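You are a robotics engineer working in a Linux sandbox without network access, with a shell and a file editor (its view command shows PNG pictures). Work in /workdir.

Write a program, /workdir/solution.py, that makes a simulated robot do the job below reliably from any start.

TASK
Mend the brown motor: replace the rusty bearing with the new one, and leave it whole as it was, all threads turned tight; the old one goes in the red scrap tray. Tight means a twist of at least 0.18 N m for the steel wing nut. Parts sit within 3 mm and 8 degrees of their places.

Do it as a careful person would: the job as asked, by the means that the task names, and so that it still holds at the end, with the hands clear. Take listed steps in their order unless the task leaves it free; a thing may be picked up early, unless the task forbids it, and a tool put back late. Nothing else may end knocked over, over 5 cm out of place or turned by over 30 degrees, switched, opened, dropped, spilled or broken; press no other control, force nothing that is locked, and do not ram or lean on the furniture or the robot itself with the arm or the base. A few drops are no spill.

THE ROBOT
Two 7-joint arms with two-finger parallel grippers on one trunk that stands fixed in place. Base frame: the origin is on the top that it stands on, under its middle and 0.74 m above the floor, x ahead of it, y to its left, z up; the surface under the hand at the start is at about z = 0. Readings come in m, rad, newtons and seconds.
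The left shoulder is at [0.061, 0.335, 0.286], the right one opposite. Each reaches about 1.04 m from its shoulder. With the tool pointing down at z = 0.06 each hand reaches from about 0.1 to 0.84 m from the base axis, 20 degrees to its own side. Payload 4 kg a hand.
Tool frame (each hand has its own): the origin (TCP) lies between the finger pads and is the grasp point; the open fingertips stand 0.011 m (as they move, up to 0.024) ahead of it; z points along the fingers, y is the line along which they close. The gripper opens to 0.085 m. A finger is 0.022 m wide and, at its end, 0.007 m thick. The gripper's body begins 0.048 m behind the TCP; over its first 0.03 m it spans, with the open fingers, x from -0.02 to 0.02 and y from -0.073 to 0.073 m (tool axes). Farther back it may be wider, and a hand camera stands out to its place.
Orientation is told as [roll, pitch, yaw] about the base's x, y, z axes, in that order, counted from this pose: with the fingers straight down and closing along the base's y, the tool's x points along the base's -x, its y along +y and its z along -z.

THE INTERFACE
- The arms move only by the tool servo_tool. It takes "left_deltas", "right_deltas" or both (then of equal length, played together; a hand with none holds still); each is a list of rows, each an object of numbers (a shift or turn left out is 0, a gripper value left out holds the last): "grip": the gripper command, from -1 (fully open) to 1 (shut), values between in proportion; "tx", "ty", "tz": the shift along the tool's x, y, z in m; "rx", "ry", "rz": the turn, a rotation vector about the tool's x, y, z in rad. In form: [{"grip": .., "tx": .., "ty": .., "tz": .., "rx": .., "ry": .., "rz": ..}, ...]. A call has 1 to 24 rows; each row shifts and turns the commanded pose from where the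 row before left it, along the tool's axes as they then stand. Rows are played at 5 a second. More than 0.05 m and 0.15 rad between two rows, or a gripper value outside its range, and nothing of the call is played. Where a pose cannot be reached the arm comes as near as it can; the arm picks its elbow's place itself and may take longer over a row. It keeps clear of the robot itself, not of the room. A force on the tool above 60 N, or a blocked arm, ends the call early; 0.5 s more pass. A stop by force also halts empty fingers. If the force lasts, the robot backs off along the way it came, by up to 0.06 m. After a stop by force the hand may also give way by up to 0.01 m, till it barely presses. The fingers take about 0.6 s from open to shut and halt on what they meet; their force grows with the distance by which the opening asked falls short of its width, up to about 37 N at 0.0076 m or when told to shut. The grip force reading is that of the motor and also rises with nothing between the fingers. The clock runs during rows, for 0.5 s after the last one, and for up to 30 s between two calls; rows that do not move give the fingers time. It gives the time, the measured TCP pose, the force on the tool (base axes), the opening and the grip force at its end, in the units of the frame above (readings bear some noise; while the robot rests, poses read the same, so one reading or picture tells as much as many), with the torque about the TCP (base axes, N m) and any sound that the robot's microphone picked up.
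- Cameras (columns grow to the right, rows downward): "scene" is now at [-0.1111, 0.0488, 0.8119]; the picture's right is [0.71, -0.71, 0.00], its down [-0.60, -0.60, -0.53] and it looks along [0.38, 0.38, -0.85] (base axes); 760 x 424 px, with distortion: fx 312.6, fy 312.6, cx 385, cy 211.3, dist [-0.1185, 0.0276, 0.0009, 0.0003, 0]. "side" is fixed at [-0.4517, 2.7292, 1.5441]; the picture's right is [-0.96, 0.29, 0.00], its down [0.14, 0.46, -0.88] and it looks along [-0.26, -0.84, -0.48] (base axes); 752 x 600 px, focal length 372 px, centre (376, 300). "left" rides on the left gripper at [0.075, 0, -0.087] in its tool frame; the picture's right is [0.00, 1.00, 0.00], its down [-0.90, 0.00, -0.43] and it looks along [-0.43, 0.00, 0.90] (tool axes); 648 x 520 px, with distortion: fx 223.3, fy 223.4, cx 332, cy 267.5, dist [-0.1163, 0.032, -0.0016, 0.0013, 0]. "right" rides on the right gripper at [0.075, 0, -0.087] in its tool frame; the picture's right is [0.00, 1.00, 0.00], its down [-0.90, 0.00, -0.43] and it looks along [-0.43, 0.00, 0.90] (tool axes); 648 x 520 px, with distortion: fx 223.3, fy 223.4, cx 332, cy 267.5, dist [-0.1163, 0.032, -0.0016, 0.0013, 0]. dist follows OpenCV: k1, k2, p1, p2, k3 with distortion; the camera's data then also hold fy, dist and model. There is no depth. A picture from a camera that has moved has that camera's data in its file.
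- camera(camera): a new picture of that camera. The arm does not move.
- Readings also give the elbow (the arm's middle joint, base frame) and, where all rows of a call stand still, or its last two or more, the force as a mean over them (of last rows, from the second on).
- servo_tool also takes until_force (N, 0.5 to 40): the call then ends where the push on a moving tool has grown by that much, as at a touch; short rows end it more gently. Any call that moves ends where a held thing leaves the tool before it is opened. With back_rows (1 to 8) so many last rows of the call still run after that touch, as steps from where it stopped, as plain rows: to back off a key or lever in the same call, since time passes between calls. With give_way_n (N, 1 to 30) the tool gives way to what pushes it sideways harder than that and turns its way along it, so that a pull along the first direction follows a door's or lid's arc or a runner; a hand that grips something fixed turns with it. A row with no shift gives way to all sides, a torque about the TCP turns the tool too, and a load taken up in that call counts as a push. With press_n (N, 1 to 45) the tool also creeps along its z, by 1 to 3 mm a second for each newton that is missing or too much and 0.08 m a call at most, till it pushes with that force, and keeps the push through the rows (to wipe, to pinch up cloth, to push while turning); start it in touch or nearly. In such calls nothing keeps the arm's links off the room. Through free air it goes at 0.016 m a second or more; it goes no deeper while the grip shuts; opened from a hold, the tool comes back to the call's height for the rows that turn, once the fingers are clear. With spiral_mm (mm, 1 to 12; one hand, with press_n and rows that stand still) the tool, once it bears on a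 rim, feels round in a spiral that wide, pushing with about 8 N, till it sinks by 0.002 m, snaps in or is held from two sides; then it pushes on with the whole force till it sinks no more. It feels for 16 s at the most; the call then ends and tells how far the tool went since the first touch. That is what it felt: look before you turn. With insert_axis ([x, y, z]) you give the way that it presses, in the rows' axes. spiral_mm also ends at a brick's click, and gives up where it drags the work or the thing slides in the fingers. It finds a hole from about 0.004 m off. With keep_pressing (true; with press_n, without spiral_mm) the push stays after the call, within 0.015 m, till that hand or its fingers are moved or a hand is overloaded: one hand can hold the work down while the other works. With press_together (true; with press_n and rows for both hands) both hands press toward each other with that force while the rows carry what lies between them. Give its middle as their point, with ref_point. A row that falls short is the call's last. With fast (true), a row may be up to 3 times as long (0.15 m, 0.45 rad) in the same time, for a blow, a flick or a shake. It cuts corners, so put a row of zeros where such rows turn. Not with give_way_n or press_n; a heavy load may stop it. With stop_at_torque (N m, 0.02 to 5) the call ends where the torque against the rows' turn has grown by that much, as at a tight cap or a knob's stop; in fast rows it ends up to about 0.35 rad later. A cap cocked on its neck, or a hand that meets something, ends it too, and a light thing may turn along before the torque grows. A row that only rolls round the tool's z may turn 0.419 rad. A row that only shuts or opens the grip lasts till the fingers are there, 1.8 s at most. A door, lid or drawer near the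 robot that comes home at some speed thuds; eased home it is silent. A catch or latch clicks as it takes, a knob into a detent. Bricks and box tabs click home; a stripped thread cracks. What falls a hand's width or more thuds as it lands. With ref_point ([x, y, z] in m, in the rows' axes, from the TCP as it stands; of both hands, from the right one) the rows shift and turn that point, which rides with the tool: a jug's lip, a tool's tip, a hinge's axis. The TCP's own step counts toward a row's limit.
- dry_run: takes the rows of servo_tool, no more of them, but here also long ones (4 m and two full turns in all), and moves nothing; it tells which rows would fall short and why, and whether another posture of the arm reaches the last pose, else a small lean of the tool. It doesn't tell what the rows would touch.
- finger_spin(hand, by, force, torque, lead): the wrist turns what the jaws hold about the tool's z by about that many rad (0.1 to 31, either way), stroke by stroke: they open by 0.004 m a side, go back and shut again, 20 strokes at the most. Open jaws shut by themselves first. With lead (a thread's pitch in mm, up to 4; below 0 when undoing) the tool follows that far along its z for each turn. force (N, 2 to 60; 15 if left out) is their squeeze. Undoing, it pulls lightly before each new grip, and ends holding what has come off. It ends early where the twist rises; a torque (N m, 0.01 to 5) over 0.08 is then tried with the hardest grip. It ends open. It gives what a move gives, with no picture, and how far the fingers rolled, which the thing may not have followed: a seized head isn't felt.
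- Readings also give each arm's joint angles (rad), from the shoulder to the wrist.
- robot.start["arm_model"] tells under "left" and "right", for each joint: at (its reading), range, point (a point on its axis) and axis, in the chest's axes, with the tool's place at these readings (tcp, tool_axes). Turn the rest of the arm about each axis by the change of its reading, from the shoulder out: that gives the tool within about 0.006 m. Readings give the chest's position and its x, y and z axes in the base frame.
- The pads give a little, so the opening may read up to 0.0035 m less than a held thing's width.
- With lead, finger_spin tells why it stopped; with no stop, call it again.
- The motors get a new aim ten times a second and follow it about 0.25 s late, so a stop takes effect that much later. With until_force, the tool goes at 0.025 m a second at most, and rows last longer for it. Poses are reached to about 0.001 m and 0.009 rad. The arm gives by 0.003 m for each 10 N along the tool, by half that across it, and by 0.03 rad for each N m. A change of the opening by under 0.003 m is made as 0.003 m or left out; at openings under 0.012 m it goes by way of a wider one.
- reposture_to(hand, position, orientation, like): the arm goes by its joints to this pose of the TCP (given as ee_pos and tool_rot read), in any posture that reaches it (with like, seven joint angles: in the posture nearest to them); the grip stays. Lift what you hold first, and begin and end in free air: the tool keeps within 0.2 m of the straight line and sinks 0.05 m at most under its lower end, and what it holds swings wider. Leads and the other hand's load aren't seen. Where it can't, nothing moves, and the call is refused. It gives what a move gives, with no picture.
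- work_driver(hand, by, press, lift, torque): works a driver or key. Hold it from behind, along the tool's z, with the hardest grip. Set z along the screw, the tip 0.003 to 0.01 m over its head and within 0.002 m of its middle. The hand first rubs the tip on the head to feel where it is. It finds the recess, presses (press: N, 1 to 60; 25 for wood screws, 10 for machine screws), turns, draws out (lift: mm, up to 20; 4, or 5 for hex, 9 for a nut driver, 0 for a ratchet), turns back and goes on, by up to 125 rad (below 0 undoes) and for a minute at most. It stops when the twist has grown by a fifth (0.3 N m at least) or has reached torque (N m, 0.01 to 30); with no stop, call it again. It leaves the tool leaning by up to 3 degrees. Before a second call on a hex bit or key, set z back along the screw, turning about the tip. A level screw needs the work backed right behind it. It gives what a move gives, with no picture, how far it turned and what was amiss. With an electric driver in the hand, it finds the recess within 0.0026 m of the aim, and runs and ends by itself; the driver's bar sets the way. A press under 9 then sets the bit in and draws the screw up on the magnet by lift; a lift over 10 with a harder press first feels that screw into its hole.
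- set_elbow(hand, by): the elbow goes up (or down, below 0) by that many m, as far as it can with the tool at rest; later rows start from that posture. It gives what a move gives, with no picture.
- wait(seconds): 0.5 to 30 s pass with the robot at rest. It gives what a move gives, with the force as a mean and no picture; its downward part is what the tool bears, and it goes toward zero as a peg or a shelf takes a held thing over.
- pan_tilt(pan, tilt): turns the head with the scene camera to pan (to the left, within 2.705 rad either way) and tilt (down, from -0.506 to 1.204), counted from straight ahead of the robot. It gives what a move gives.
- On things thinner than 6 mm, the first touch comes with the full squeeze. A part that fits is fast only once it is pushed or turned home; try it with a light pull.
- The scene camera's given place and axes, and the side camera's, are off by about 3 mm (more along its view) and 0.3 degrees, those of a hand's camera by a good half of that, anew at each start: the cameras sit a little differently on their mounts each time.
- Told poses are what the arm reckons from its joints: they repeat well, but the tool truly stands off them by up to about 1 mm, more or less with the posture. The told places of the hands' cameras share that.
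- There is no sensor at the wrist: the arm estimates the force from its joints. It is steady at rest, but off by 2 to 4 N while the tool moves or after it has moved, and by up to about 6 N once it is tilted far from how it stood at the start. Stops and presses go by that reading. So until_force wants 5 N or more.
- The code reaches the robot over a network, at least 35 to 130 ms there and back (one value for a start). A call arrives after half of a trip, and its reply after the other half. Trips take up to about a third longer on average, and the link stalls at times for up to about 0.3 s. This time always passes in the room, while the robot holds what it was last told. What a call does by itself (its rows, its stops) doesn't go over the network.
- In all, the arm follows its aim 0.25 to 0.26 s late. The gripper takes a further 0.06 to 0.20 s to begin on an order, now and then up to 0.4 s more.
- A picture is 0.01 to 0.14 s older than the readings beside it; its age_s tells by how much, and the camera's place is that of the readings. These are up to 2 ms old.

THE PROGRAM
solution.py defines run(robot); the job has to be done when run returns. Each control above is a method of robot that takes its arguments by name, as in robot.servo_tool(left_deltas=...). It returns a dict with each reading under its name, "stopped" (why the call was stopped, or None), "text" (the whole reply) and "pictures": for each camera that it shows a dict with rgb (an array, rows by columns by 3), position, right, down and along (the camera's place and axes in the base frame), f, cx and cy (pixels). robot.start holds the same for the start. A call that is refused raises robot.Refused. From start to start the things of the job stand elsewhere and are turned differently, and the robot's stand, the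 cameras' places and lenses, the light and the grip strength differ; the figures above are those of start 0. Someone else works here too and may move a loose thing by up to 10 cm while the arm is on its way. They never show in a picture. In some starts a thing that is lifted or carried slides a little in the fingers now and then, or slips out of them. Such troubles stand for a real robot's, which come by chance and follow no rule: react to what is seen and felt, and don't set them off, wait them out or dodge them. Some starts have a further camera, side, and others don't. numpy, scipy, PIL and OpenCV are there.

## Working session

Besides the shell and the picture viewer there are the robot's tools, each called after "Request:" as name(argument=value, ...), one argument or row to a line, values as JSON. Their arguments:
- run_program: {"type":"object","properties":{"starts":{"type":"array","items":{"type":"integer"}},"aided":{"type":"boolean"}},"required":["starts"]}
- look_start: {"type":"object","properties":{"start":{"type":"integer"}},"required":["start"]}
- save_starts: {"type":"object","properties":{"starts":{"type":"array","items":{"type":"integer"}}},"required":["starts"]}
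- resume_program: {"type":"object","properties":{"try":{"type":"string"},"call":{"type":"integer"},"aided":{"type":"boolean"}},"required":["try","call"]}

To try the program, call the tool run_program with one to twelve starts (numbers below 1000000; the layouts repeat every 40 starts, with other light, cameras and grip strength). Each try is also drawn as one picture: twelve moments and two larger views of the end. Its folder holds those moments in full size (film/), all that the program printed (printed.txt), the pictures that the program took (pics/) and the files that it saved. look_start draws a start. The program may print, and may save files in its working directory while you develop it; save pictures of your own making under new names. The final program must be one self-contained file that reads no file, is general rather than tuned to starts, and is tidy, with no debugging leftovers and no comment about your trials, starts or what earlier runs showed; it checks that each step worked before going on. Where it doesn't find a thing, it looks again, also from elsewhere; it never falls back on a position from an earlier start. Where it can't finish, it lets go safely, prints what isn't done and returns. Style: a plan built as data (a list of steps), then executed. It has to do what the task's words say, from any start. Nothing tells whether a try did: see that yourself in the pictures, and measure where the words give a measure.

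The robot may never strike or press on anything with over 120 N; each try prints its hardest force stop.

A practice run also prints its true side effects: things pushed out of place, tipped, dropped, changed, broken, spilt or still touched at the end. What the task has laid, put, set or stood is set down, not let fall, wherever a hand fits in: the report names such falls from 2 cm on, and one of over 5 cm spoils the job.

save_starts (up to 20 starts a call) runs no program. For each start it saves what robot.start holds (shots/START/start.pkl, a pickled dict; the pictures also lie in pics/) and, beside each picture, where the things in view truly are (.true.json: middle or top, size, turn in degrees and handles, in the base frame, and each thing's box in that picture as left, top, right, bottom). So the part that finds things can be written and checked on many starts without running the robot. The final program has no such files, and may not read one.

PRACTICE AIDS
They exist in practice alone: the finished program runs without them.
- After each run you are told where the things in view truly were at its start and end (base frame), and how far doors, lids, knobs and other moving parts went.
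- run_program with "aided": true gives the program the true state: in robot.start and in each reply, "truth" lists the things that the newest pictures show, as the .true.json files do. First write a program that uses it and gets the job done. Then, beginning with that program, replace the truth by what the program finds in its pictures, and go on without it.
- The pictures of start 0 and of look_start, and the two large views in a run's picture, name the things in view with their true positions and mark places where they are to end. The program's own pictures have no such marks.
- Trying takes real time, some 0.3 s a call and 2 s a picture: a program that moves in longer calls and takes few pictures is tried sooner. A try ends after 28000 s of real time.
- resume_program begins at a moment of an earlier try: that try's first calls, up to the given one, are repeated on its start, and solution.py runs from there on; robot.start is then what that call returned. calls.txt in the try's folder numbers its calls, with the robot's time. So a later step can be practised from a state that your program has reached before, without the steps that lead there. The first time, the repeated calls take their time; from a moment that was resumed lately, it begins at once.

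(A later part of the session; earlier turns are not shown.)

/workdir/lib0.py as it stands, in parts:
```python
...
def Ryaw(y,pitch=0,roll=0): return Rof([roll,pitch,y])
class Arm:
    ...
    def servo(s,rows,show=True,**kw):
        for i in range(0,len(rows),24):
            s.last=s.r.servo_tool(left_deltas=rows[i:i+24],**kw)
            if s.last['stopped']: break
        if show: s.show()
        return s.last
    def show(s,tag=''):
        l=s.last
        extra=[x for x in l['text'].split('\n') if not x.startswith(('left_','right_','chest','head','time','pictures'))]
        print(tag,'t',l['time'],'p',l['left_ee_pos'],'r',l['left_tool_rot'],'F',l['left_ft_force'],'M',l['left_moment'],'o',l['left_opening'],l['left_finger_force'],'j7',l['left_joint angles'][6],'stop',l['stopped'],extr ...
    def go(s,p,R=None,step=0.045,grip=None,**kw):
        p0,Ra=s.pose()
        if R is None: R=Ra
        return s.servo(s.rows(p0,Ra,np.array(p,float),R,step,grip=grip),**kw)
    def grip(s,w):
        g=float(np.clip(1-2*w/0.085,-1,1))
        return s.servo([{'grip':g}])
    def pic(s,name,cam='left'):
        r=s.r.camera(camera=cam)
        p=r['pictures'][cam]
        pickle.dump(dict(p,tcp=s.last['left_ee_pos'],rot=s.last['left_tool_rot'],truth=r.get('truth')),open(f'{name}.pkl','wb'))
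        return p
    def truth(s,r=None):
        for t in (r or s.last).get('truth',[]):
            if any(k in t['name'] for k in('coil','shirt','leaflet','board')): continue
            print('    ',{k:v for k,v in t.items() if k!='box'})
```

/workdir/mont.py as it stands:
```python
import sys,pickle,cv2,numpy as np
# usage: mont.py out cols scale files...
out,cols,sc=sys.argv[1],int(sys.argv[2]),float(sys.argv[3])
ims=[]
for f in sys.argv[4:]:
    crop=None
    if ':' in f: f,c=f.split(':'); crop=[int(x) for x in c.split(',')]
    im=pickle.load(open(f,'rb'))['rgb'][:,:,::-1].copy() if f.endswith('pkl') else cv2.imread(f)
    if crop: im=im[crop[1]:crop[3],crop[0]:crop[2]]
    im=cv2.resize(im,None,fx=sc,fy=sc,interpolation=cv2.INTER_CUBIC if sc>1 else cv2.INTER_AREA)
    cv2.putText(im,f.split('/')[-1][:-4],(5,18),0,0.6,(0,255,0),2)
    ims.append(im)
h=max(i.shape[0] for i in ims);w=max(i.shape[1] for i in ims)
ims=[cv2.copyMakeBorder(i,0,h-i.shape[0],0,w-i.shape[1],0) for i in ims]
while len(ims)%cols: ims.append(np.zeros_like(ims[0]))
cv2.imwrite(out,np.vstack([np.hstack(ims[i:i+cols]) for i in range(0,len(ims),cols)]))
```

View /workdir/v/a.png

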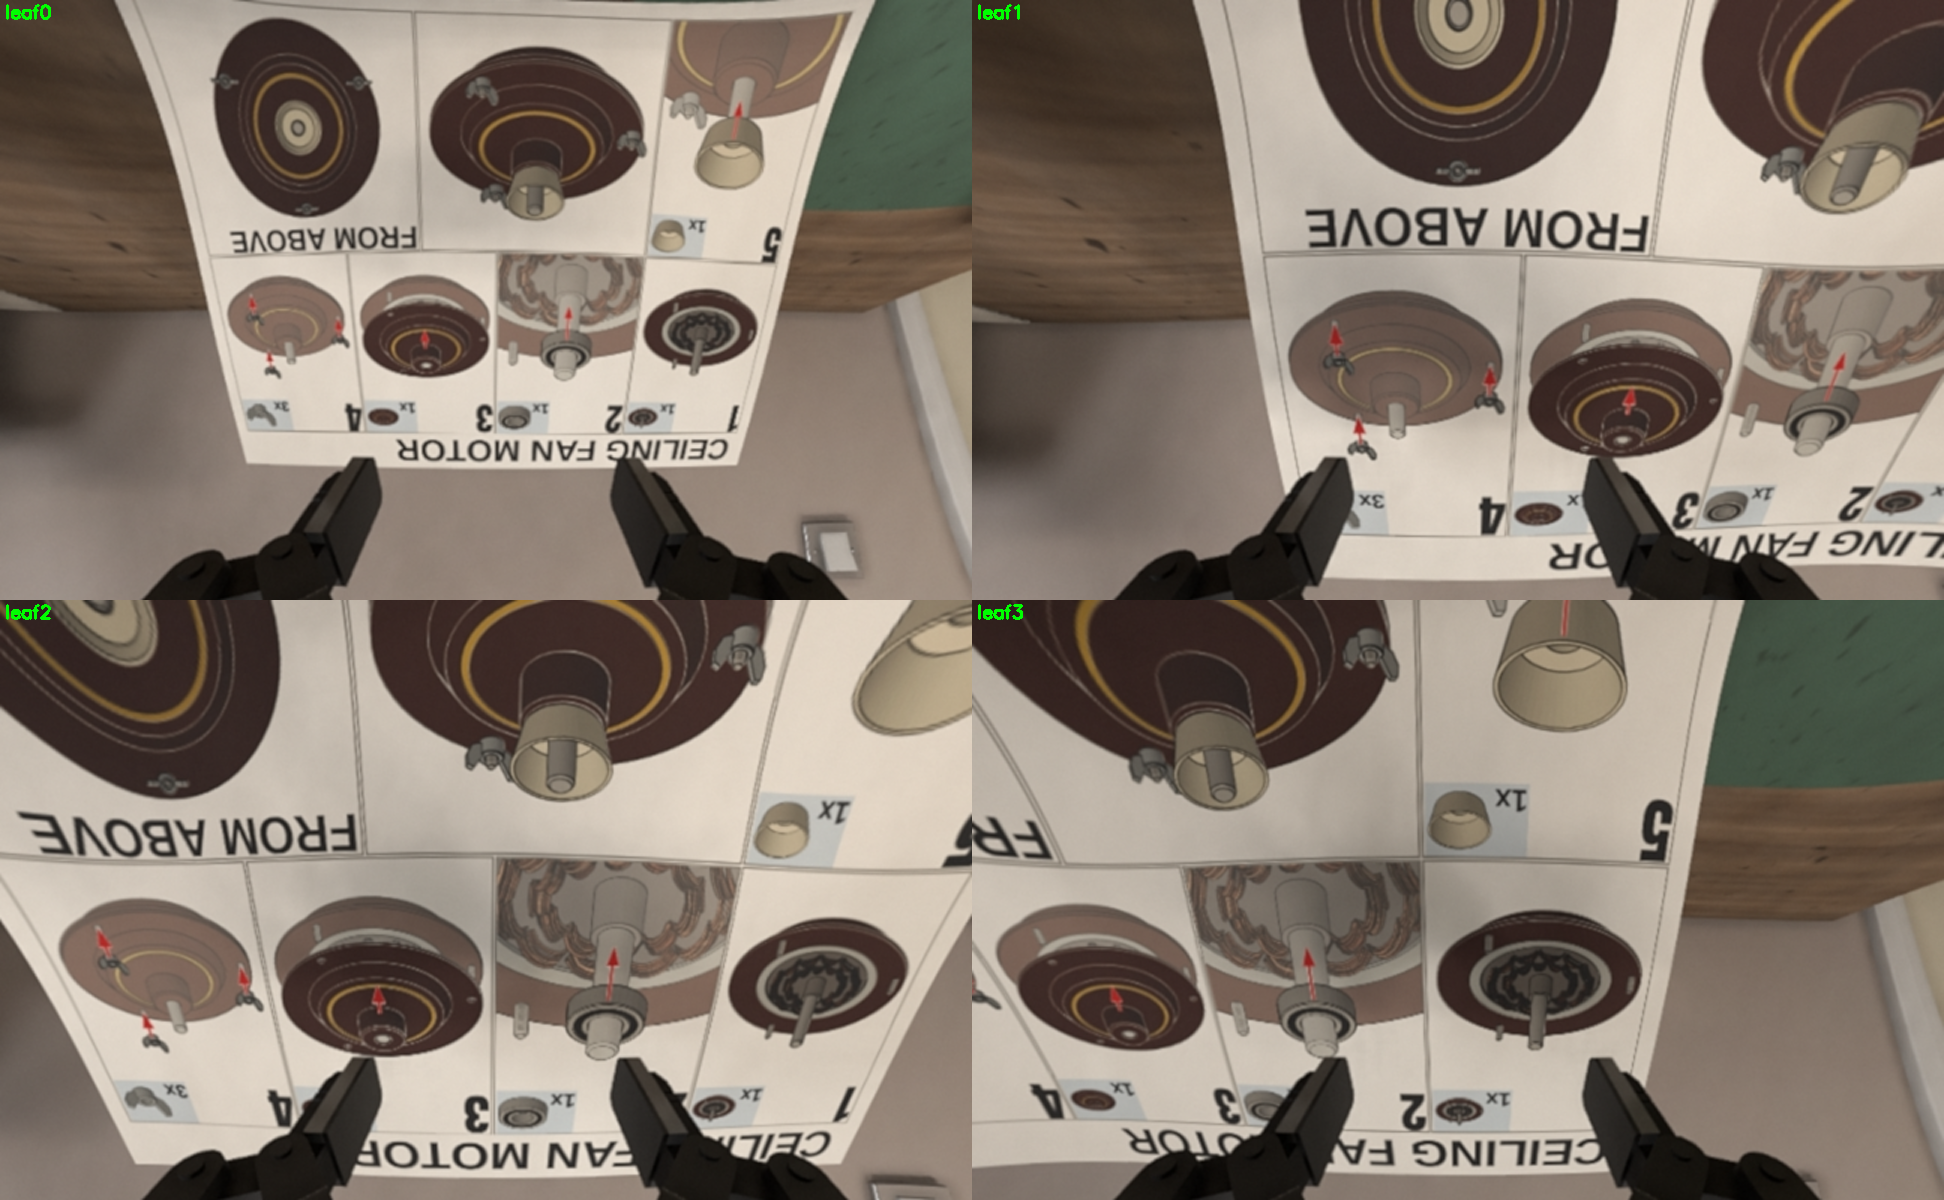

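View /workdir/v/b.png

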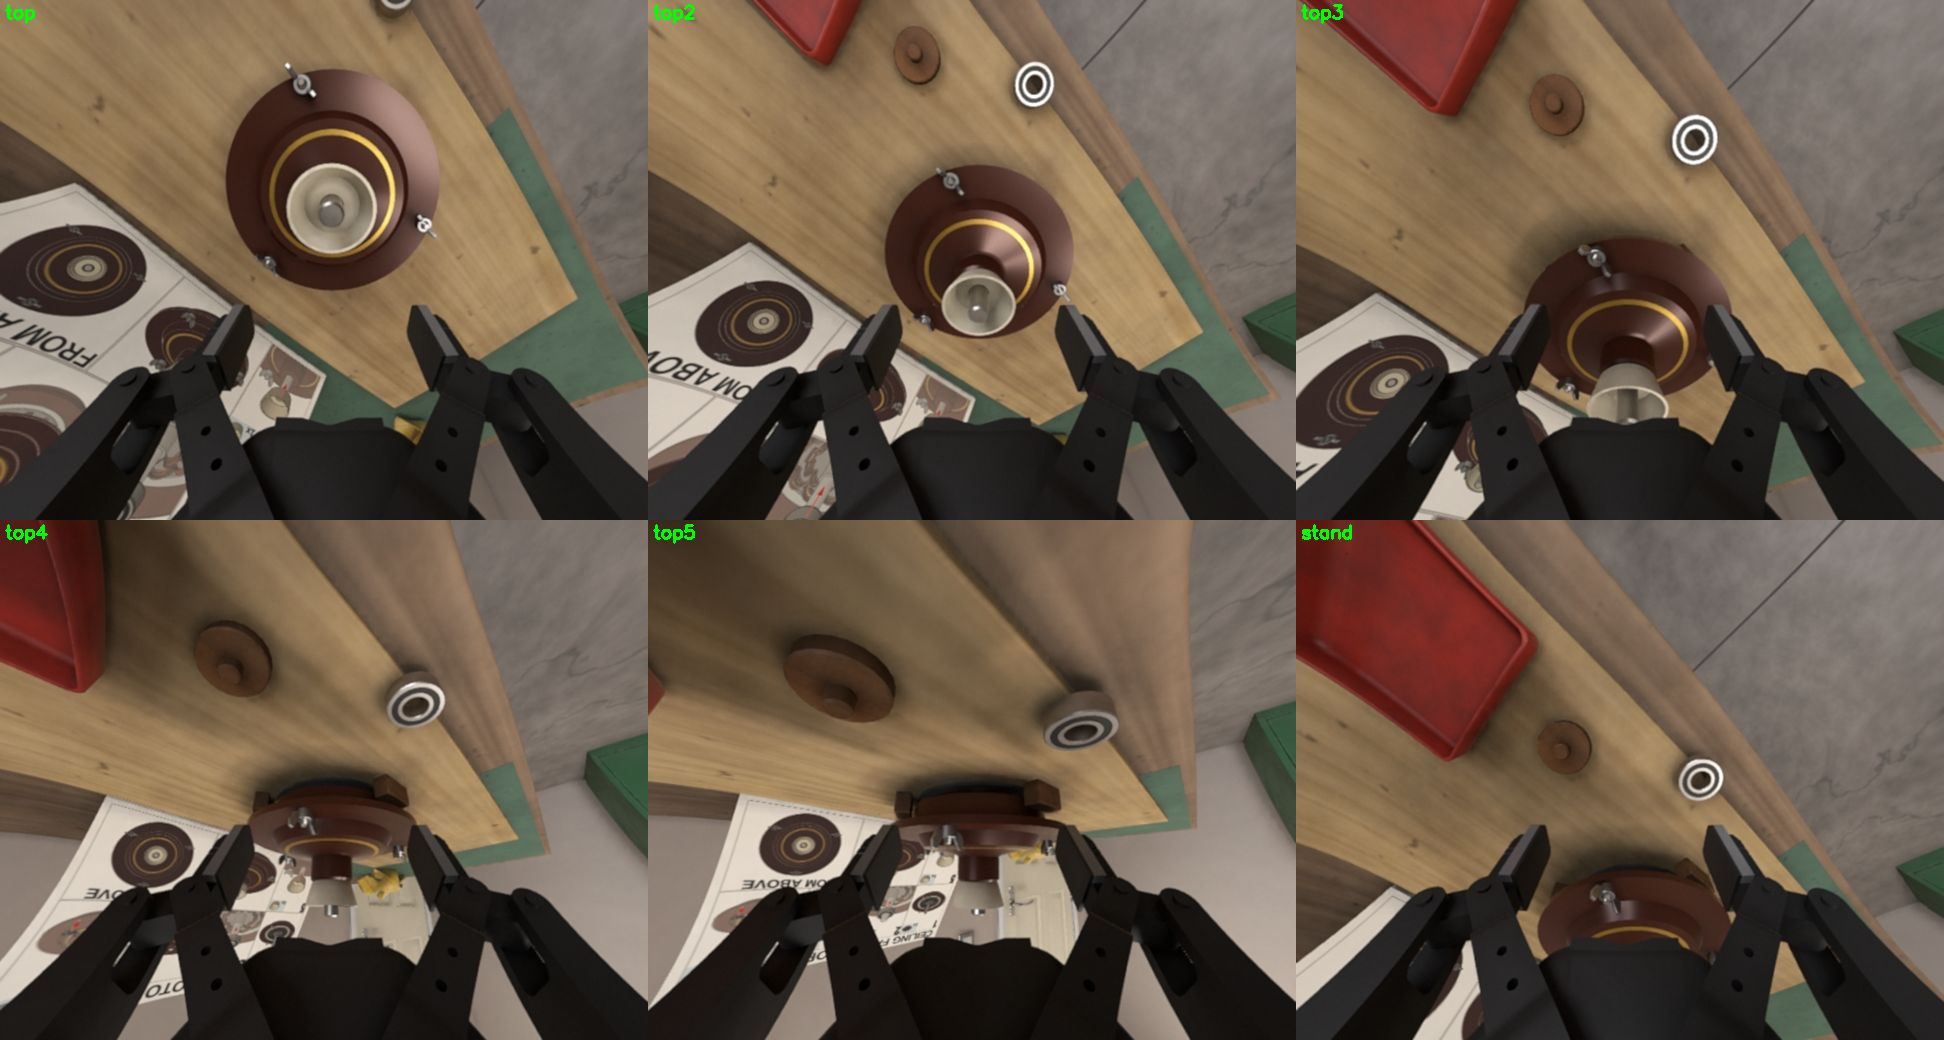

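```bash
cd /workdir; cat > body.py <<'EOF'
def run(robot):
    a=Arm(robot)
    C=np.array([0.4844,0.555,0.0])
    Y=Ryaw(-2.356)
    a.go(C+[0,0,0.22],Ryaw(-1.2))
    a.go(C+[0,0,0.17],Y)
    for i in range(2): a.servo([{}]*2)
    a.go(C+[0,0,0.17],Y)
    a.go(C+[0,0,0.17],Y)
    a.pic('c0')
    a.go(C+[0,0,0.122],Y,step=0.02,until_force=8)
    a.grip(0.045)
    a.pic('c1')
    a.go(C+[0,0,0.13],Y,step=0.002)
    a.go(C+[0,0,0.175],Y,step=0.01)
    a.truth(robot.camera(camera='left'))
    a.pic('c2')
    P=np.array([0.44,0.38,0])
    a.go(P+[0,0,0.175],Y)
    a.go(P+[0,0,0.045],Y)
    a.go(P+[0,0,0.03],Y,step=0.003,until_force=6)
    a.grip(0.075)
    a.go(P+[0,0,0.15],Y)
    a.truth(robot.camera(camera='left'))
    N=C+0.0866*np.array([np.cos(np.radians(195)),np.sin(np.radians(195)),0])
    a.go(N+[0,0,0.15],Y,grip=0.45)
    a.go(N+[0,0,0.105],Y)
    a.go(N+[0,0,0.105],Y)
    a.pic('n0')
    a.go(N+[0,0,0.079],Y,step=0.01,until_force=8)
    a.pic('n1')
    a.grip(0.0)
    a.pic('n2')
    for i in range(3):
        a.last=robot.finger_spin(hand='left',by=-6.28,force=20,lead=-1.0)
        a.show()
        a.truth(robot.camera(camera='left'))
        a.pic(f'n{3+i}')
EOF
cat lib0.py body.py > solution.py
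```

```text
(no output)
```

Request:
run_program(
  starts=[0],
  aided=true,
)

```text
start 0: the program ran to its end; ended at 124 s after 37 calls; force stops 0; side effects: wc motor is still touched; picture: runs/005_start0/film.png
truly, at the start (base frame, m): new bearing middle [0.321, 0.605, 0.015], turned 77.0 degrees; motor top cover middle [0.484, 0.555, 0.072], turned -135.0 degrees; cream canopy middle [0.484, 0.555, 0.108], turned -135.0 degrees; steel wing nut middle [0.546, 0.494, 0.06], turned -135.0 degrees; steel wing nut middle [0.507, 0.639, 0.06], turned -135.0 degrees; steel wing nut middle [0.401, 0.533, 0.06], turned -135.0 degrees; red scrap tray top [0.226, 0.417, 0.013], turned -135.0 degrees; blue work t-shirt middle [0.258, 0.078, 0.044], its own corners (two of the hem, then the upper outer ends) [[0.186, 0.139, 0.003], [0.278, 0.084, 0.002], [0.113, 0.047, 0.012], [0.252, 0.168, 0.001]], the middle of its top edge [0.313, -0.021, 0.004], 12% lying open; ceiling fan motor middle [0.484, 0.555, 0.071], turned -135.0 degrees; ceiling fan job board middle [0.495, 0.544, 0.016], turned -135.0 degrees; red scrap tray middle [0.226, 0.417, 0.02], turned -135.0 degrees; ceiling fan leaflet middle [0.687, 0.331, 0.133], turned -136.0 degrees; bright starting coil middle [0.152, -0.11, 0.034], turned -45.0 degrees; dark running coil middle [0.103, -0.06, 0.034], turned -45.0 degrees
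truly, at the end (base frame, m): new bearing middle [0.321, 0.605, 0.015], turned 77.0 degrees; motor top cover middle [0.484, 0.555, 0.072], turned -135.0 degrees; cream canopy middle [0.44, 0.379, 0.021], turned -135.0 degrees; steel wing nut middle [0.546, 0.494, 0.06], turned -135.0 degrees; steel wing nut middle [0.507, 0.638, 0.06], turned -135.0 degrees; steel wing nut middle [0.401, 0.532, 0.06], turned -115.0 degrees; rusty bearing middle [0.484, 0.555, 0.074], turned -135.0 degrees; red scrap tray top [0.226, 0.417, 0.013], turned -135.0 degrees; ceiling fan motor middle [0.484, 0.555, 0.071], turned -135.0 degrees; ceiling fan job board middle [0.495, 0.544, 0.016], turned -135.0 degrees; red scrap tray middle [0.226, 0.417, 0.02], turned -135.0 degrees; blue work t-shirt middle [0.258, 0.078, 0.044], its own corners (two of the hem, then the upper outer ends) [[0.186, 0.139, 0.003], [0.278, 0.084, 0.002], [0.113, 0.047, 0.012], [0.252, 0.168, 0.001]], the middle of its top edge [0.313, -0.021, 0.004], 12% lying open; ceiling fan leaflet middle [0.687, 0.331, 0.133], turned -136.0 degrees; bright starting coil middle [0.152, -0.11, 0.034], turned -45.0 degrees; dark running coil middle [0.103, -0.06, 0.034], turned -45.0 degrees
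[0.44, 0.379, 0.021], 'size': [0.055, 0.052, 0.024], 'yaw': -135.0, 'tilt': 0, 'foot_top_z': [0.009, 0.033]}
     {'name': 'steel wing nut', 'centre': [0.546, 0.494, 0.06], 'size': [0.029, 0.013, 0.018], 'yaw': -135.0, 'tilt': 0, 'foot_top_z': [0.051, 0.069]}
     {'name': 'steel wing nut', 'centre': [0.401, 0.533, 0.061], 'size': [0.029, 0.013, 0.018], 'yaw': 65.0, 'tilt': 0, 'foot_top_z': [0.052, 0.07]}
     {'name': 'red scrap tray', 'top': [0.226, 0.417, 0.013], 'size': [0.1, 0.1], 'yaw': -135.0}
     {'name': 'ceiling fan motor', 'centre': [0.484, 0.555, 0.071], 'size': [0.192, 0.192, 0.118], 'yaw': -135.0, 'tilt': 0, 'foot_top_z': [0.012, 0.13]}
     {'name': 'red scrap tray', 'centre': [0.226, 0.417, 0.02], 'size': [0.11, 0.11, 0.022], 'yaw': -135.0, 'tilt': 0, 'foot_top_z': [0.009, 0.031]}
 t 123.5 p [0.4007, 0.5322, 0.0846] r [0.002, 0.005, -2.023] F [2.3, -0.3, -0.4] M [-0.06, 0.05, -0.04] o 0.0055 35.8 j7 -0.316 stop the grip shut on nothing ['fingers rolled: -3.491', 'strokes: 2', 'stopped: the grip shut on nothing'] []
     {'name': 'new bearing', 'centre': [0.321, 0.605, 0.015], 'size': [0.035, 0.033, 0.011], 'yaw': 77.0, 'tilt': 0, 'foot_top_z': [0.009, 0.02]}
     {'name': 'motor top cover', 'centre': [0.484, 0.555, 0.072], 'size': [0.192, 0.192, 0.048], 'yaw': -135.0, 'tilt': 0, 'foot_top_z': [0.048, 0.096]}
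     {'name': 'cream canopy', 'centre': [0.44, 0.379, 0.021], 'size': [0.055, 0.052, 0.024], 'yaw': -135.0, 'tilt': 0, 'foot_top_z': [0.009, 0.033]}
     {'name': 'steel wing nut', 'centre': [0.546, 0.494, 0.06], 'size': [0.029, 0.013, 0.018], 'yaw': -135.0, 'tilt': 0, 'foot_top_z': [0.051, 0.069]}
     {'name': 'steel wing nut', 'centre': [0.507, 0.638, 0.06], 'size': [0.029, 0.013, 0.018], 'yaw': -135.0, 'tilt': 0, 'foot_top_z': [0.051, 0.069]}
     {'name': 'steel wing nut', 'centre': [0.401, 0.532, 0.06], 'size': [0.029, 0.013, 0.018], 'yaw': -115.0, 'tilt': 0, 'foot_top_z': [0.051, 0.069]}
     {'name': 'rusty bearing', 'centre': [0.484, 0.555, 0.074], 'size': [0.035, 0.033, 0.011], 'yaw': -135.0, 'tilt': 0, 'foot_top_z': [0.068, 0.079]}
     {'name': 'red scrap tray', 'top': [0.226, 0.417, 0.013], 'size': [0.1, 0.1], 'yaw': -135.0}
     {'name': 'ceiling fan motor', 'centre': [0.484, 0.555, 0.071], 'size': [0.192, 0.192, 0.118], 'yaw': -135.0, 'tilt': 0, 'foot_top_z': [0.012, 0.13]}
     {'name': 'red scrap tray', 'centre': [0.226, 0.417, 0.02], 'size': [0.11, 0.11, 0.022], 'yaw': -135.0, 'tilt': 0, 'foot_top_z': [0.009, 0.031]}
```

```bash
cd /workdir; F=runs/005_start0; grep -v -E "tray|fan motor|new bearing|0.546, 0.494|0.507, 0.63|top cover" $F/printed.txt | cut -c1-330;  python3 mont.py v/a.png 3 1.6 $F/{c0,c1,c2,n0,n1,n2,n3,n4,n5}.pkl:130,170,530,450; cat $F/calls.txt | tr '\n' ';'
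```

```text
 t 2.4 p [0.4845, 0.5553, 0.2201] r [-0.002, 0.004, -1.201] F [-0.6, 0.3, 0.0] M [0.08, 0.02, -0.17] o 0.0853 0.1 j7 -1.206 stop None ["left joints allow a turn about the tool's z of: [5.411, -2.443]"] []
 t 4.8 p [0.4842, 0.5551, 0.1695] r [0.002, -0.002, -2.354] F [-0.6, 0.2, -1.4] M [-0.22, 0.1, -0.06] o 0.0853 0.0 j7 -0.164 stop None ["left joints allow a turn about the tool's z of: [4.189, -3.665]"] []
 t 5.7 p [0.4843, 0.5551, 0.1699] r [0.002, -0.002, -2.351] F [-0.7, 0.1, -1.4] M [-0.21, 0.09, -0.07] o 0.0853 0.1 j7 -0.166 stop None ["left joints allow a turn about the tool's z of: [4.189, -3.665]"] []
 t 6.7 p [0.4843, 0.5551, 0.1698] r [0.002, -0.002, -2.351] F [-0.6, 0.1, -1.4] M [-0.21, 0.1, -0.07] o 0.0853 0.0 j7 -0.166 stop None ["left joints allow a turn about the tool's z of: [4.189, -3.665]"] []
 t 7.4 p [0.4843, 0.5551, 0.1698] r [0.002, -0.002, -2.36] F [-0.9, 0.2, -1.2] M [-0.24, 0.12, 0.0] o 0.0853 0.1 j7 -0.159 stop None ["left joints allow a turn about the tool's z of: [4.189, -3.665]"] []
 t 8.2 p [0.4843, 0.5551, 0.1698] r [0.002, -0.002, -2.36] F [-0.8, 0.2, -1.2] M [-0.23, 0.12, 0.0] o 0.0853 0.0 j7 -0.159 stop None ["left joints allow a turn about the tool's z of: [4.189, -3.665]"] []
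 t 10.8 p [0.4846, 0.5549, 0.1225] r [0.002, 0.003, -2.353] F [-0.4, 0.4, 0.0] M [-0.23, -0.05, -0.03] o 0.0853 0.0 j7 -0.148 stop None ["left joints allow a turn about the tool's z of: [4.189, -3.665]"] []
 t 12.4 p [0.4846, 0.5548, 0.1229] r [0.002, 0.005, -2.353] F [-0.3, 0.5, 0.1] M [-0.25, -0.06, 0.0] o 0.052 22.1 j7 -0.148 stop None ["left joints allow a turn about the tool's z of: [4.189, -3.665]"] []
 t 13.9 p [0.4842, 0.5559, 0.1297] r [0.002, 0.005, -2.353] F [-0.6, -0.8, -0.3] M [-0.14, 0.02, -0.12] o 0.052 21.9 j7 -0.15 stop None ["left joints allow a turn about the tool's z of: [4.189, -3.665]"] []
 t 15.4 p [0.4844, 0.5544, 0.1758] r [-0.007, -0.004, -2.353] F [-0.9, 0.7, -1.5] M [-0.04, 0.02, -0.18] o 0.052 22.5 j7 -0.176 stop None ["left joints allow a turn about the tool's z of: [4.189, -3.665]"] []
     {'name': 'cream canopy', 'centre': [0.485, 0.554, 0.161], 'size': [0.055, 0.052, 0.024], 'yaw': -135.0, 'tilt': 1, 'foot_top_z': [0.149, 0.173]}
     {'name': 'steel wing nut', 'centre': [0.401, 0.533, 0.06], 'size': [0.029, 0.013, 0.018], 'yaw': -135.0, 'tilt': 0, 'foot_top_z': [0.051, 0.069]}
 t 16.9 p [0.4393, 0.3802, 0.1752] r [-0.002, 0.002, -2.359] F [-0.4, 0.5, -0.2] M [-0.16, -0.13, -0.01] o 0.052 22.0 j7 -0.559 stop None ["left joints allow a turn about the tool's z of: [4.887, -3.316]"] []
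 t 18.1 p [0.4412, 0.3794, 0.044] r [0.002, -0.005, -2.36] F [-1.7, 0.0, 1.5] M [0.04, -0.27, 0.03] o 0.052 22.1 j7 -0.468 stop None ["left joints allow a turn about the tool's z of: [4.887, -3.316]"] []
 t 19.9 p [0.4403, 0.379, 0.0356] r [0.002, 0.003, -2.351] F [-0.6, -0.3, -1.2] M [-0.15, -0.03, 0.14] o 0.052 22.4 j7 -0.475 stop stopped in row 5 (left hand): the force on the tool changed by as much as was asked; the commanded pose now lies on the row's line, as far along as the tool got ["left joints allow a turn about the t
 t 21.1 p [0.4403, 0.379, 0.0356] r [0.002, 0.003, -2.351] F [-0.3, -0.2, -1.7] M [-0.15, -0.01, 0.15] o 0.0747 0.1 j7 -0.475 stop None ["left joints allow a turn about the tool's z of: [4.887, -3.316]"] []
 t 22.3 p [0.4392, 0.3815, 0.1502] r [0.007, 0.0, -2.36] F [1.0, 0.6, -0.7] M [-0.11, 0.05, -0.06] o 0.0747 0.0 j7 -0.524 stop None ["left joints allow a turn about the tool's z of: [4.887, -3.316]"] []
     {'name': 'cream canopy', 'centre': [0.44, 0.379, 0.021], 'size': [0.055, 0.052, 0.024], 'yaw': -135.0, 'tilt': 0, 'foot_top_z': [0.009, 0.033]}
     {'name': 'steel wing nut', 'centre': [0.401, 0.533, 0.06], 'size': [0.029, 0.013, 0.018], 'yaw': -135.0, 'tilt': 0, 'foot_top_z': [0.051, 0.069]}
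 t 23.9 p [0.4007, 0.5323, 0.1498] r [-0.003, -0.002, -2.356] F [-0.4, 0.1, -0.8] M [-0.01, 0.13, -0.23] o 0.024 0.1 j7 -0.113 stop None ["left joints allow a turn about the tool's z of: [4.538, -4.014]"] []
 t 24.6 p [0.4009, 0.532, 0.1059] r [-0.005, -0.002, -2.356] F [-0.2, 0.8, 0.2] M [-0.13, 0.02, 0.04] o 0.024 0.1 j7 -0.086 stop None ["left joints allow a turn about the tool's z of: [4.363, -3.84]"] []
 t 25.4 p [0.4013, 0.5327, 0.1041] r [0.005, 0.002, -2.354] F [0.0, 0.9, -0.6] M [-0.09, 0.08, 0.16] o 0.024 0.1 j7 -0.072 stop None ["left joints allow a turn about the tool's z of: [4.363, -3.84]"] []
 t 27.1 p [0.3997, 0.5327, 0.0797] r [-0.004, 0.0, -2.355] F [-0.1, -0.1, 0.0] M [-0.06, 0.14, -0.03] o 0.024 0.1 j7 -0.063 stop None ["left joints allow a turn about the tool's z of: [4.363, -3.84]"] []
 t 28.1 p [0.4001, 0.5323, 0.0798] r [-0.004, 0.002, -2.356] F [1.0, -0.2, -0.3] M [-0.18, 0.15, -0.03] o 0.0127 36.3 j7 -0.063 stop None ["left joints allow a turn about the tool's z of: [4.363, -3.84]"] []
 t 54.4 p [0.4003, 0.5324, 0.0803] r [0.007, -0.002, 0.782] F [1.0, -0.3, -0.6] M [0.06, 0.24, -0.08] o 0.02 0.2 j7 -2.541 stop None ['fingers rolled: -6.283', 'strokes: 3'] []
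     {'name': 'cream canopy', 'centre': [0.44, 0.379, 0.021], 'size': [0.055, 0.052, 0.024], 'yaw': -135.0, 'tilt': 0, 'foot_top_z': [0.009, 0.033]}
     {'name': 'steel wing nut', 'centre': [0.401, 0.533, 0.061], 'size': [0.029, 0.013, 0.018], 'yaw': 65.0, 'tilt': 0, 'foot_top_z': [0.052, 0.07]}
 t 90.2 p [0.4005, 0.5327, 0.0815] r [0.003, 0.0, 0.776] F [0.6, 1.2, -0.2] M [0.09, 0.32, -0.13] o 0.0192 0.0 j7 -2.536 stop None ['fingers rolled: -6.283', 'strokes: 3'] []
     {'name': 'cream canopy', 'centre': [0.44, 0.379, 0.021], 'size': [0.055, 0.052, 0.024], 'yaw': -135.0, 'tilt': 0, 'foot_top_z': [0.009, 0.033]}
     {'name': 'steel wing nut', 'centre': [0.401, 0.533, 0.061], 'size': [0.029, 0.013, 0.018], 'yaw': 65.0, 'tilt': 0, 'foot_top_z': [0.052, 0.07]}
 t 123.5 p [0.4007, 0.5322, 0.0846] r [0.002, 0.005, -2.023] F [2.3, -0.3, -0.4] M [-0.06, 0.05, -0.04] o 0.0055 35.8 j7 -0.316 stop the grip shut on nothing ['fingers rolled: -3.491', 'strokes: 2', 'stopped: the grip shut on nothing'] []
     {'name': 'cream canopy', 'centre': [0.44, 0.379, 0.021], 'size': [0.055, 0.052, 0.024], 'yaw': -135.0, 'tilt': 0, 'foot_top_z': [0.009, 0.033]}
     {'name': 'steel wing nut', 'centre': [0.401, 0.532, 0.06], 'size': [0.029, 0.013, 0.018], 'yaw': -115.0, 'tilt': 0, 'foot_top_z': [0.051, 0.069]}
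     {'name': 'rusty bearing', 'centre': [0.484, 0.555, 0.074], 'size': [0.035, 0.033, 0.011], 'yaw': -135.0, 'tilt': 0, 'foot_top_z': [0.068, 0.079]}
1 2.4 s servo_tool;2 4.8 s servo_tool;3 5.7 s servo_tool;4 6.7 s servo_tool;5 7.4 s servo_tool;6 8.2 s servo_tool;7 8.3 s camera;8 10.8 s servo_tool;9 12.4 s servo_tool;10 12.5 s camera;11 13.9 s servo_tool;12 15.4 s servo_tool;13 15.5 s camera;14 15.6 s camera;15 16.9 s servo_tool;16 18.1 s servo_tool;17 19.9 s servo_tool;18 21.1 s servo_tool;19 22.3 s servo_tool;20 22.3 s camera;21 23.9 s servo_tool;22 24.6 s servo_tool;23 25.4 s servo_tool;24 25.5 s camera;25 27.1 s servo_tool;26 27.1 s camera;27 28.1 s servo_tool;28 28.2 s camera;29 54.4 s finger_spin;30 54.5 s camera;31 54.5 s camera;32 90.2 s finger_spin;33 90.2 s camera;34 90.3 s camera;35 123.5 s finger_spin;36 123.5 s camera;37 123.6 s camera;
```

View /workdir/v/a.png

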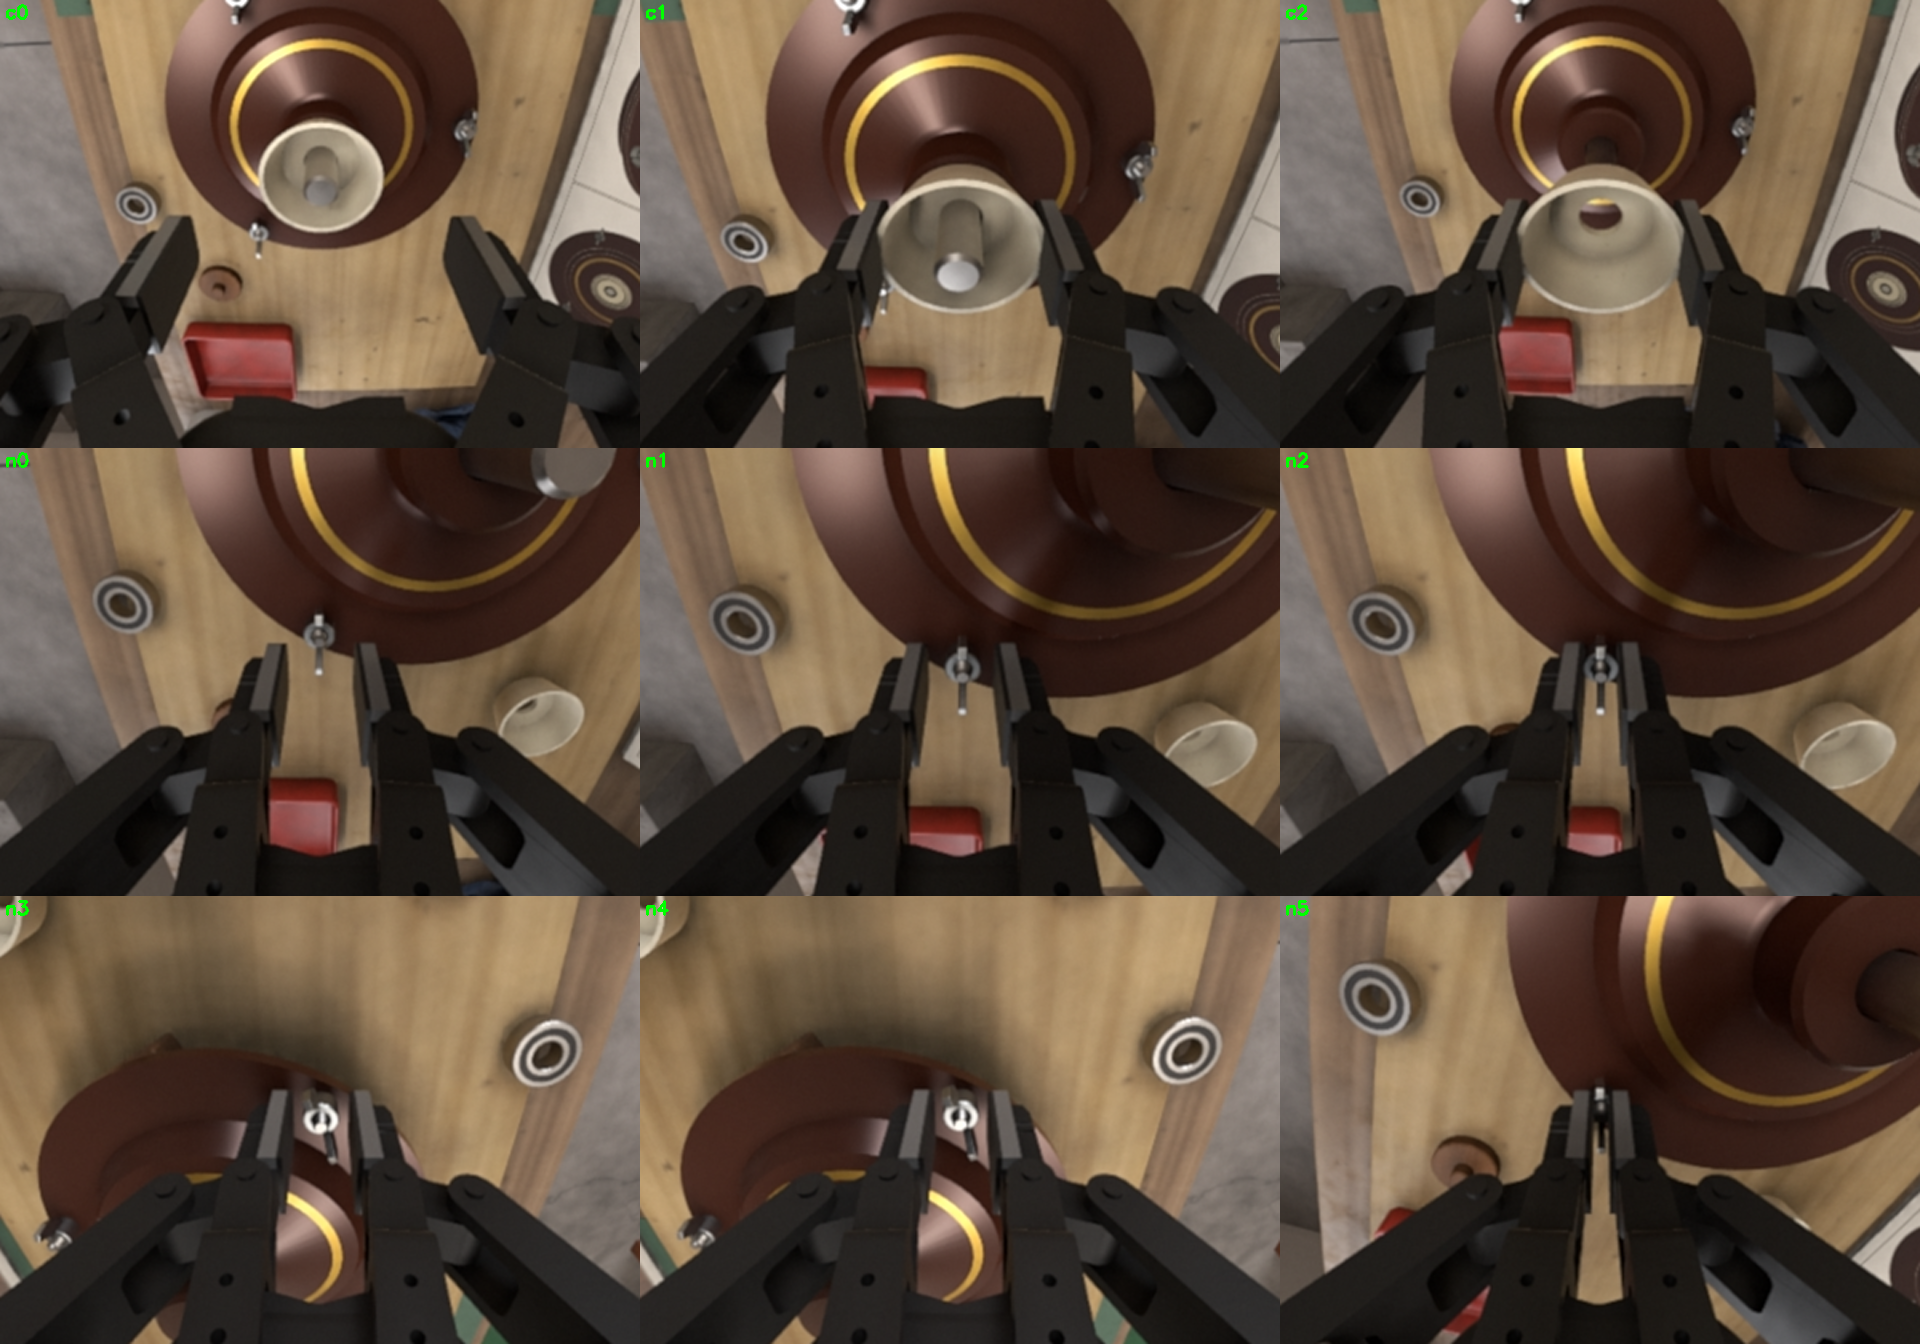

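```bash
cd /workdir; cat > lib0.py <<'EOF'
import numpy as np, cv2, pickle, json, time
from scipy.spatial.transform import Rotation as Rot
R0=np.diag([-1.,1.,-1.])
def Rof(rpy): return Rot.from_euler('xyz',rpy).as_matrix()@R0
def Ryaw(y,pitch=0,roll=0): return Rof([roll,pitch,y])
def gv(w): return float(np.clip(1-2*w/0.085,-1,1))
class Arm:
    def __init__(s,robot):
        s.r=robot; s.last=robot.start; s.n=0
        s.p,s.R=s.pose()
    def pose(s): return np.array(s.last['left_ee_pos']),Rof(s.last['left_tool_rot'])
    def rows(s,p1,Rb=None,step=0.045,astep=0.14,grip=None):
        p0,Ra=s.p,s.R
        p1=np.array(p1,float)
        if Rb is None: Rb=Ra
        rv=Rot.from_matrix(Ra.T@Rb).as_rotvec()
        n=max(1,int(np.ceil(max(np.linalg.norm(p1-p0)/step,np.linalg.norm(rv)/astep))))
        out=[];R=Ra
        for i in range(n):
            t=R.T@(p1-p0)/n
            row=dict(tx=t[0],ty=t[1],tz=t[2],rx=rv[0]/n,ry=rv[1]/n,rz=rv[2]/n)
            if grip is not None: row['grip']=gv(grip)
            out.append({k:float(v) for k,v in row.items()})
            R=R@Rot.from_rotvec(rv/n).as_matrix()
        s.p,s.R=p1,Rb
        return out
    def roll(s,by,dz=0,astep=0.41):
        n=int(np.ceil(abs(by)/astep))
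        s.p=s.p+s.R[:,2]*dz
        s.R=s.R@Rot.from_rotvec([0,0,by]).as_matrix()
        return [dict(rz=by/n,tz=dz/n) if dz else dict(rz=by/n) for i in range(n)]
    def servo(s,rows,show=True,tag='',**kw):
        for i in range(0,len(rows),24):
            s.last=s.r.servo_tool(left_deltas=rows[i:i+24],**kw)
            if s.last['stopped']: break
        if show: s.show(tag)
        if s.last['stopped'] or 'press_n' in kw:
            p,R=s.pose()
            s.p=np.array([s.p[0],s.p[1],p[2]])
            if 'stop_at_torque' in kw: s.R=Ryaw(s.last['left_tool_rot'][2])
        return s.last
    def show(s,tag=''):
        l=s.last
        extra=[x for x in l['text'].split('\n') if not x.startswith(('left_','right_','chest','head','time','pictures','left joints allow','stopped'))]
        p,R=s.pose()
        print(tag,'t',l['time'],'p',l['left_ee_pos'],'e',np.round((p-s.p)*1e3,1).tolist(),'r',l['left_tool_rot'],'F',l['left_ft_force'],'M',l['left_moment'],'o',l['left_opening'],l['left_finger_force'],'j7',l['left_joint angles'][6],(l['stopped'] or '')[:150],extra or '')
    def go(s,p,R=None,step=0.045,grip=None,settle=0,**kw):
        return s.servo(s.rows(p,R,step,grip=grip)+[{}]*settle,**kw)
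    def grip(s,w,**kw):
        return s.servo([{'grip':gv(w)}],**kw)
    def pic(s,name,cam='left'):
        r=s.r.camera(camera=cam)
        p=r['pictures'][cam]
        pickle.dump(dict(p,tcp=s.last['left_ee_pos'],rot=s.last['left_tool_rot'],opening=s.last['left_opening'],truth=r.get('truth')),open(f'{name}.pkl','wb'))
        return p
    def truth(s,name,near=None):
        L=[t for t in s.last.get('truth',[]) if name in t['name'] and 'centre' in t]
        if near is not None and L: L=[min(L,key=lambda t:np.linalg.norm(np.array(t['centre'][:2])-near[:2]))]
        for t in L: print('       ',t['name'],t['centre'],t['yaw'],t['tilt'],t['foot_top_z'])
        return L[0] if L else None
EOF
cat > body.py <<'EOF'
def run(robot):
    t0=time.time()
    a=Arm(robot)
    C=np.array([0.4844,0.555,0.0])
    N=C+0.0866*np.array([np.cos(np.radians(195)),np.sin(np.radians(195)),0])
    a.p=N+[0,0,0.079]; a.R=Ryaw(-2.356)
    a.go(N+[0,0,0.079],settle=2)
    z=0.079
    for k in range(30):
        a.grip(0,show=False)
        a.servo(a.roll(-np.pi)+[{}],tag=f'turn{k}')
        t=a.truth('nut',N)
        if k%4==0: a.pic(f'u{k}')
        a.go(a.p+[0,0,0.002],tag='pull',settle=1)
        t=a.truth('nut',N)
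        if t['foot_top_z'][0]>0.075: break
        a.grip(0.024,show=False)
        z=t['foot_top_z'][0]+0.028
        a.servo(a.rows(N+[0,0,z+0.02])+a.roll(np.pi)+a.rows(N+[0,0,z],step=0.01)+[{}],tag='back')
        if k>3 and abs(z-zp)<1e-4 and abs(z-zpp)<1e-4 and abs(z-zppp)<1e-4: break
        zppp=zpp if k>1 else 0
        zpp=zp if k else 0
        zp=z
    a.pic('end')
    print(time.time()-t0)
EOF
cat lib0.py body.py > solution.py
```

```text
(no output)
```

Request:
resume_program(
  try="runs/005_start0",
  call=26,
  aided=true,
)

```text
start 0: the program ran to its end; ended at 186 s after 86 calls; force stops 0; side effects: none; picture: runs/006_start0/film.png
truly, at the start (base frame, m): new bearing middle [0.321, 0.605, 0.015], turned 77.0 degrees; motor top cover middle [0.484, 0.555, 0.072], turned -135.0 degrees; cream canopy middle [0.484, 0.555, 0.108], turned -135.0 degrees; steel wing nut middle [0.546, 0.494, 0.06], turned -135.0 degrees; steel wing nut middle [0.507, 0.639, 0.06], turned -135.0 degrees; steel wing nut middle [0.401, 0.533, 0.06], turned -135.0 degrees; red scrap tray top [0.226, 0.417, 0.013], turned -135.0 degrees; blue work t-shirt middle [0.258, 0.078, 0.044], its own corners (two of the hem, then the upper outer ends) [[0.186, 0.139, 0.003], [0.278, 0.084, 0.002], [0.113, 0.047, 0.012], [0.252, 0.168, 0.001]], the middle of its top edge [0.313, -0.021, 0.004], 12% lying open; ceiling fan motor middle [0.484, 0.555, 0.071], turned -135.0 degrees; ceiling fan job board middle [0.495, 0.544, 0.016], turned -135.0 degrees; red scrap tray middle [0.226, 0.417, 0.02], turned -135.0 degrees; ceiling fan leaflet middle [0.687, 0.331, 0.133], turned -136.0 degrees; bright starting coil middle [0.152, -0.11, 0.034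], turned -45.0 degrees; dark running coil middle [0.103, -0.06, 0.034], turned -45.0 degrees
truly, at the end (base frame, m): new bearing middle [0.321, 0.605, 0.015], turned 77.0 degrees; motor top cover middle [0.484, 0.555, 0.072], turned -135.0 degrees; cream canopy middle [0.44, 0.379, 0.021], turned -135.0 degrees; steel wing nut middle [0.545, 0.494, 0.06], turned -135.0 degrees; steel wing nut middle [0.506, 0.638, 0.06], turned -135.0 degrees; steel wing nut middle [0.401, 0.532, 0.066], turned -156.0 degrees; rusty bearing middle [0.484, 0.555, 0.074], turned -135.0 degrees; red scrap tray top [0.226, 0.417, 0.013], turned -135.0 degrees; ceiling fan motor middle [0.484, 0.555, 0.071], turned -135.0 degrees; ceiling fan job board middle [0.495, 0.544, 0.016], turned -135.0 degrees; red scrap tray middle [0.226, 0.417, 0.02], turned -135.0 degrees; blue work t-shirt middle [0.258, 0.078, 0.044], its own corners (two of the hem, then the upper outer ends) [[0.186, 0.139, 0.003], [0.278, 0.084, 0.002], [0.113, 0.047, 0.012], [0.252, 0.168, 0.001]], the middle of its top edge [0.313, -0.021, 0.004], 12% lying open; ceiling fan leaflet middle [0.687, 0.331, 0.133], turned -136.0 degrees; bright starting coil middle [0.152, -0.11, 0.034], turned -45.0 degrees; dark running coil middle [0.103, -0.06, 0.034], turned -45.0 degrees
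845] e [-0.6, -0.1, -0.5] r [-0.007, 0.002, -2.355] F [-0.4, 0.2, 0.4] M [0.04, 0.06, 0.1] o 0.024 0.1 j7 -1.025  
turn12 t 151.5 p [0.4003, 0.5321, 0.0848] e [-0.5, -0.5, -0.2] r [0.004, -0.005, 0.789] F [0.0, -2.0, -0.4] M [-0.16, 0.25, 0.03] o 0.012 37.1 j7 -2.402  
        steel wing nut [0.401, 0.532, 0.066] 24.0 0 [0.057, 0.075]
pull t 152.6 p [0.4003, 0.5323, 0.087] e [-0.5, -0.3, -0.0] r [0.005, -0.005, 0.789] F [-0.2, -1.1, -1.5] M [-0.1, 0.28, 0.05] o 0.012 37.5 j7 -2.405  
        steel wing nut [0.401, 0.532, 0.068] 24.0 0 [0.059, 0.077]
back t 157.2 p [0.4002, 0.5325, 0.0862] e [-0.6, -0.1, -0.8] r [0.0, 0.003, -2.354] F [0.4, 0.1, -1.1] M [-0.21, 0.19, 0.12] o 0.024 0.0 j7 -0.974  
turn13 t 161.2 p [0.4004, 0.5324, 0.0864] e [-0.4, -0.2, -0.6] r [0.003, -0.002, 0.784] F [-0.2, -2.4, 3.9] M [-0.12, 0.15, -0.04] o 0.012 36.2 j7 -2.374  
        steel wing nut [0.401, 0.532, 0.066] -157.0 0 [0.057, 0.075]
pull t 162.2 p [0.4006, 0.5323, 0.0886] e [-0.2, -0.3, -0.4] r [0.003, -0.004, 0.784] F [1.1, -0.9, -0.3] M [-0.08, 0.24, -0.09] o 0.012 36.6 j7 -2.379  
        steel wing nut [0.401, 0.532, 0.068] -157.0 0 [0.059, 0.077]
back t 167.0 p [0.3999, 0.5324, 0.0861] e [-0.9, -0.2, -0.9] r [-0.002, 0.0, -2.358] F [0.0, -0.6, 0.6] M [0.15, 0.15, 0.12] o 0.024 0.0 j7 -0.937  
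turn14 t 170.9 p [0.401, 0.5328, 0.0863] e [0.2, 0.2, -0.7] r [0.005, -0.002, 0.787] F [-0.8, -0.7, -0.9] M [0.06, 0.03, 0.06] o 0.012 36.5 j7 -2.358  
        steel wing nut [0.401, 0.532, 0.066] 24.0 0 [0.057, 0.075]
pull t 171.9 p [0.4006, 0.5326, 0.0881] e [-0.2, 0.0, -0.9] r [0.005, -0.001, 0.785] F [-0.8, -0.7, -1.1] M [-0.04, 0.1, -0.06] o 0.012 36.9 j7 -2.36  
        steel wing nut [0.4, 0.532, 0.068] 24.0 0 [0.059, 0.077]
back t 176.6 p [0.4003, 0.5331, 0.0863] e [-0.5, 0.5, -0.7] r [-0.005, 0.0, -2.36] F [-1.1, 0.2, 0.2] M [-0.33, -0.13, 0.14] o 0.024 0.0 j7 -0.901  
turn15 t 180.6 p [0.4003, 0.5319, 0.0871] e [-0.5, -0.7, 0.1] r [0.004, -0.005, 0.792] F [-2.5, -0.1, -0.4] M [-0.14, 0.19, -0.07] o 0.012 36.6 j7 -2.337  
        steel wing nut [0.401, 0.532, 0.067] -156.0 1 [0.057, 0.076]
pull t 181.6 p [0.4, 0.5322, 0.0882] e [-0.8, -0.4, -0.8] r [0.002, -0.004, 0.789] F [-0.2, -0.7, -0.5] M [-0.02, 0.05, -0.1] o 0.012 36.9 j7 -2.335  
        steel wing nut [0.401, 0.532, 0.068] -156.0 0 [0.059, 0.077]
back t 186.3 p [0.4001, 0.5328, 0.0859] e [-0.7, 0.2, -1.1] r [-0.005, 0.004, -2.356] F [0.1, 0.9, -0.2] M [-0.24, 0.15, 0.12] o 0.024 0.1 j7 -0.874  
347.811146736145
```

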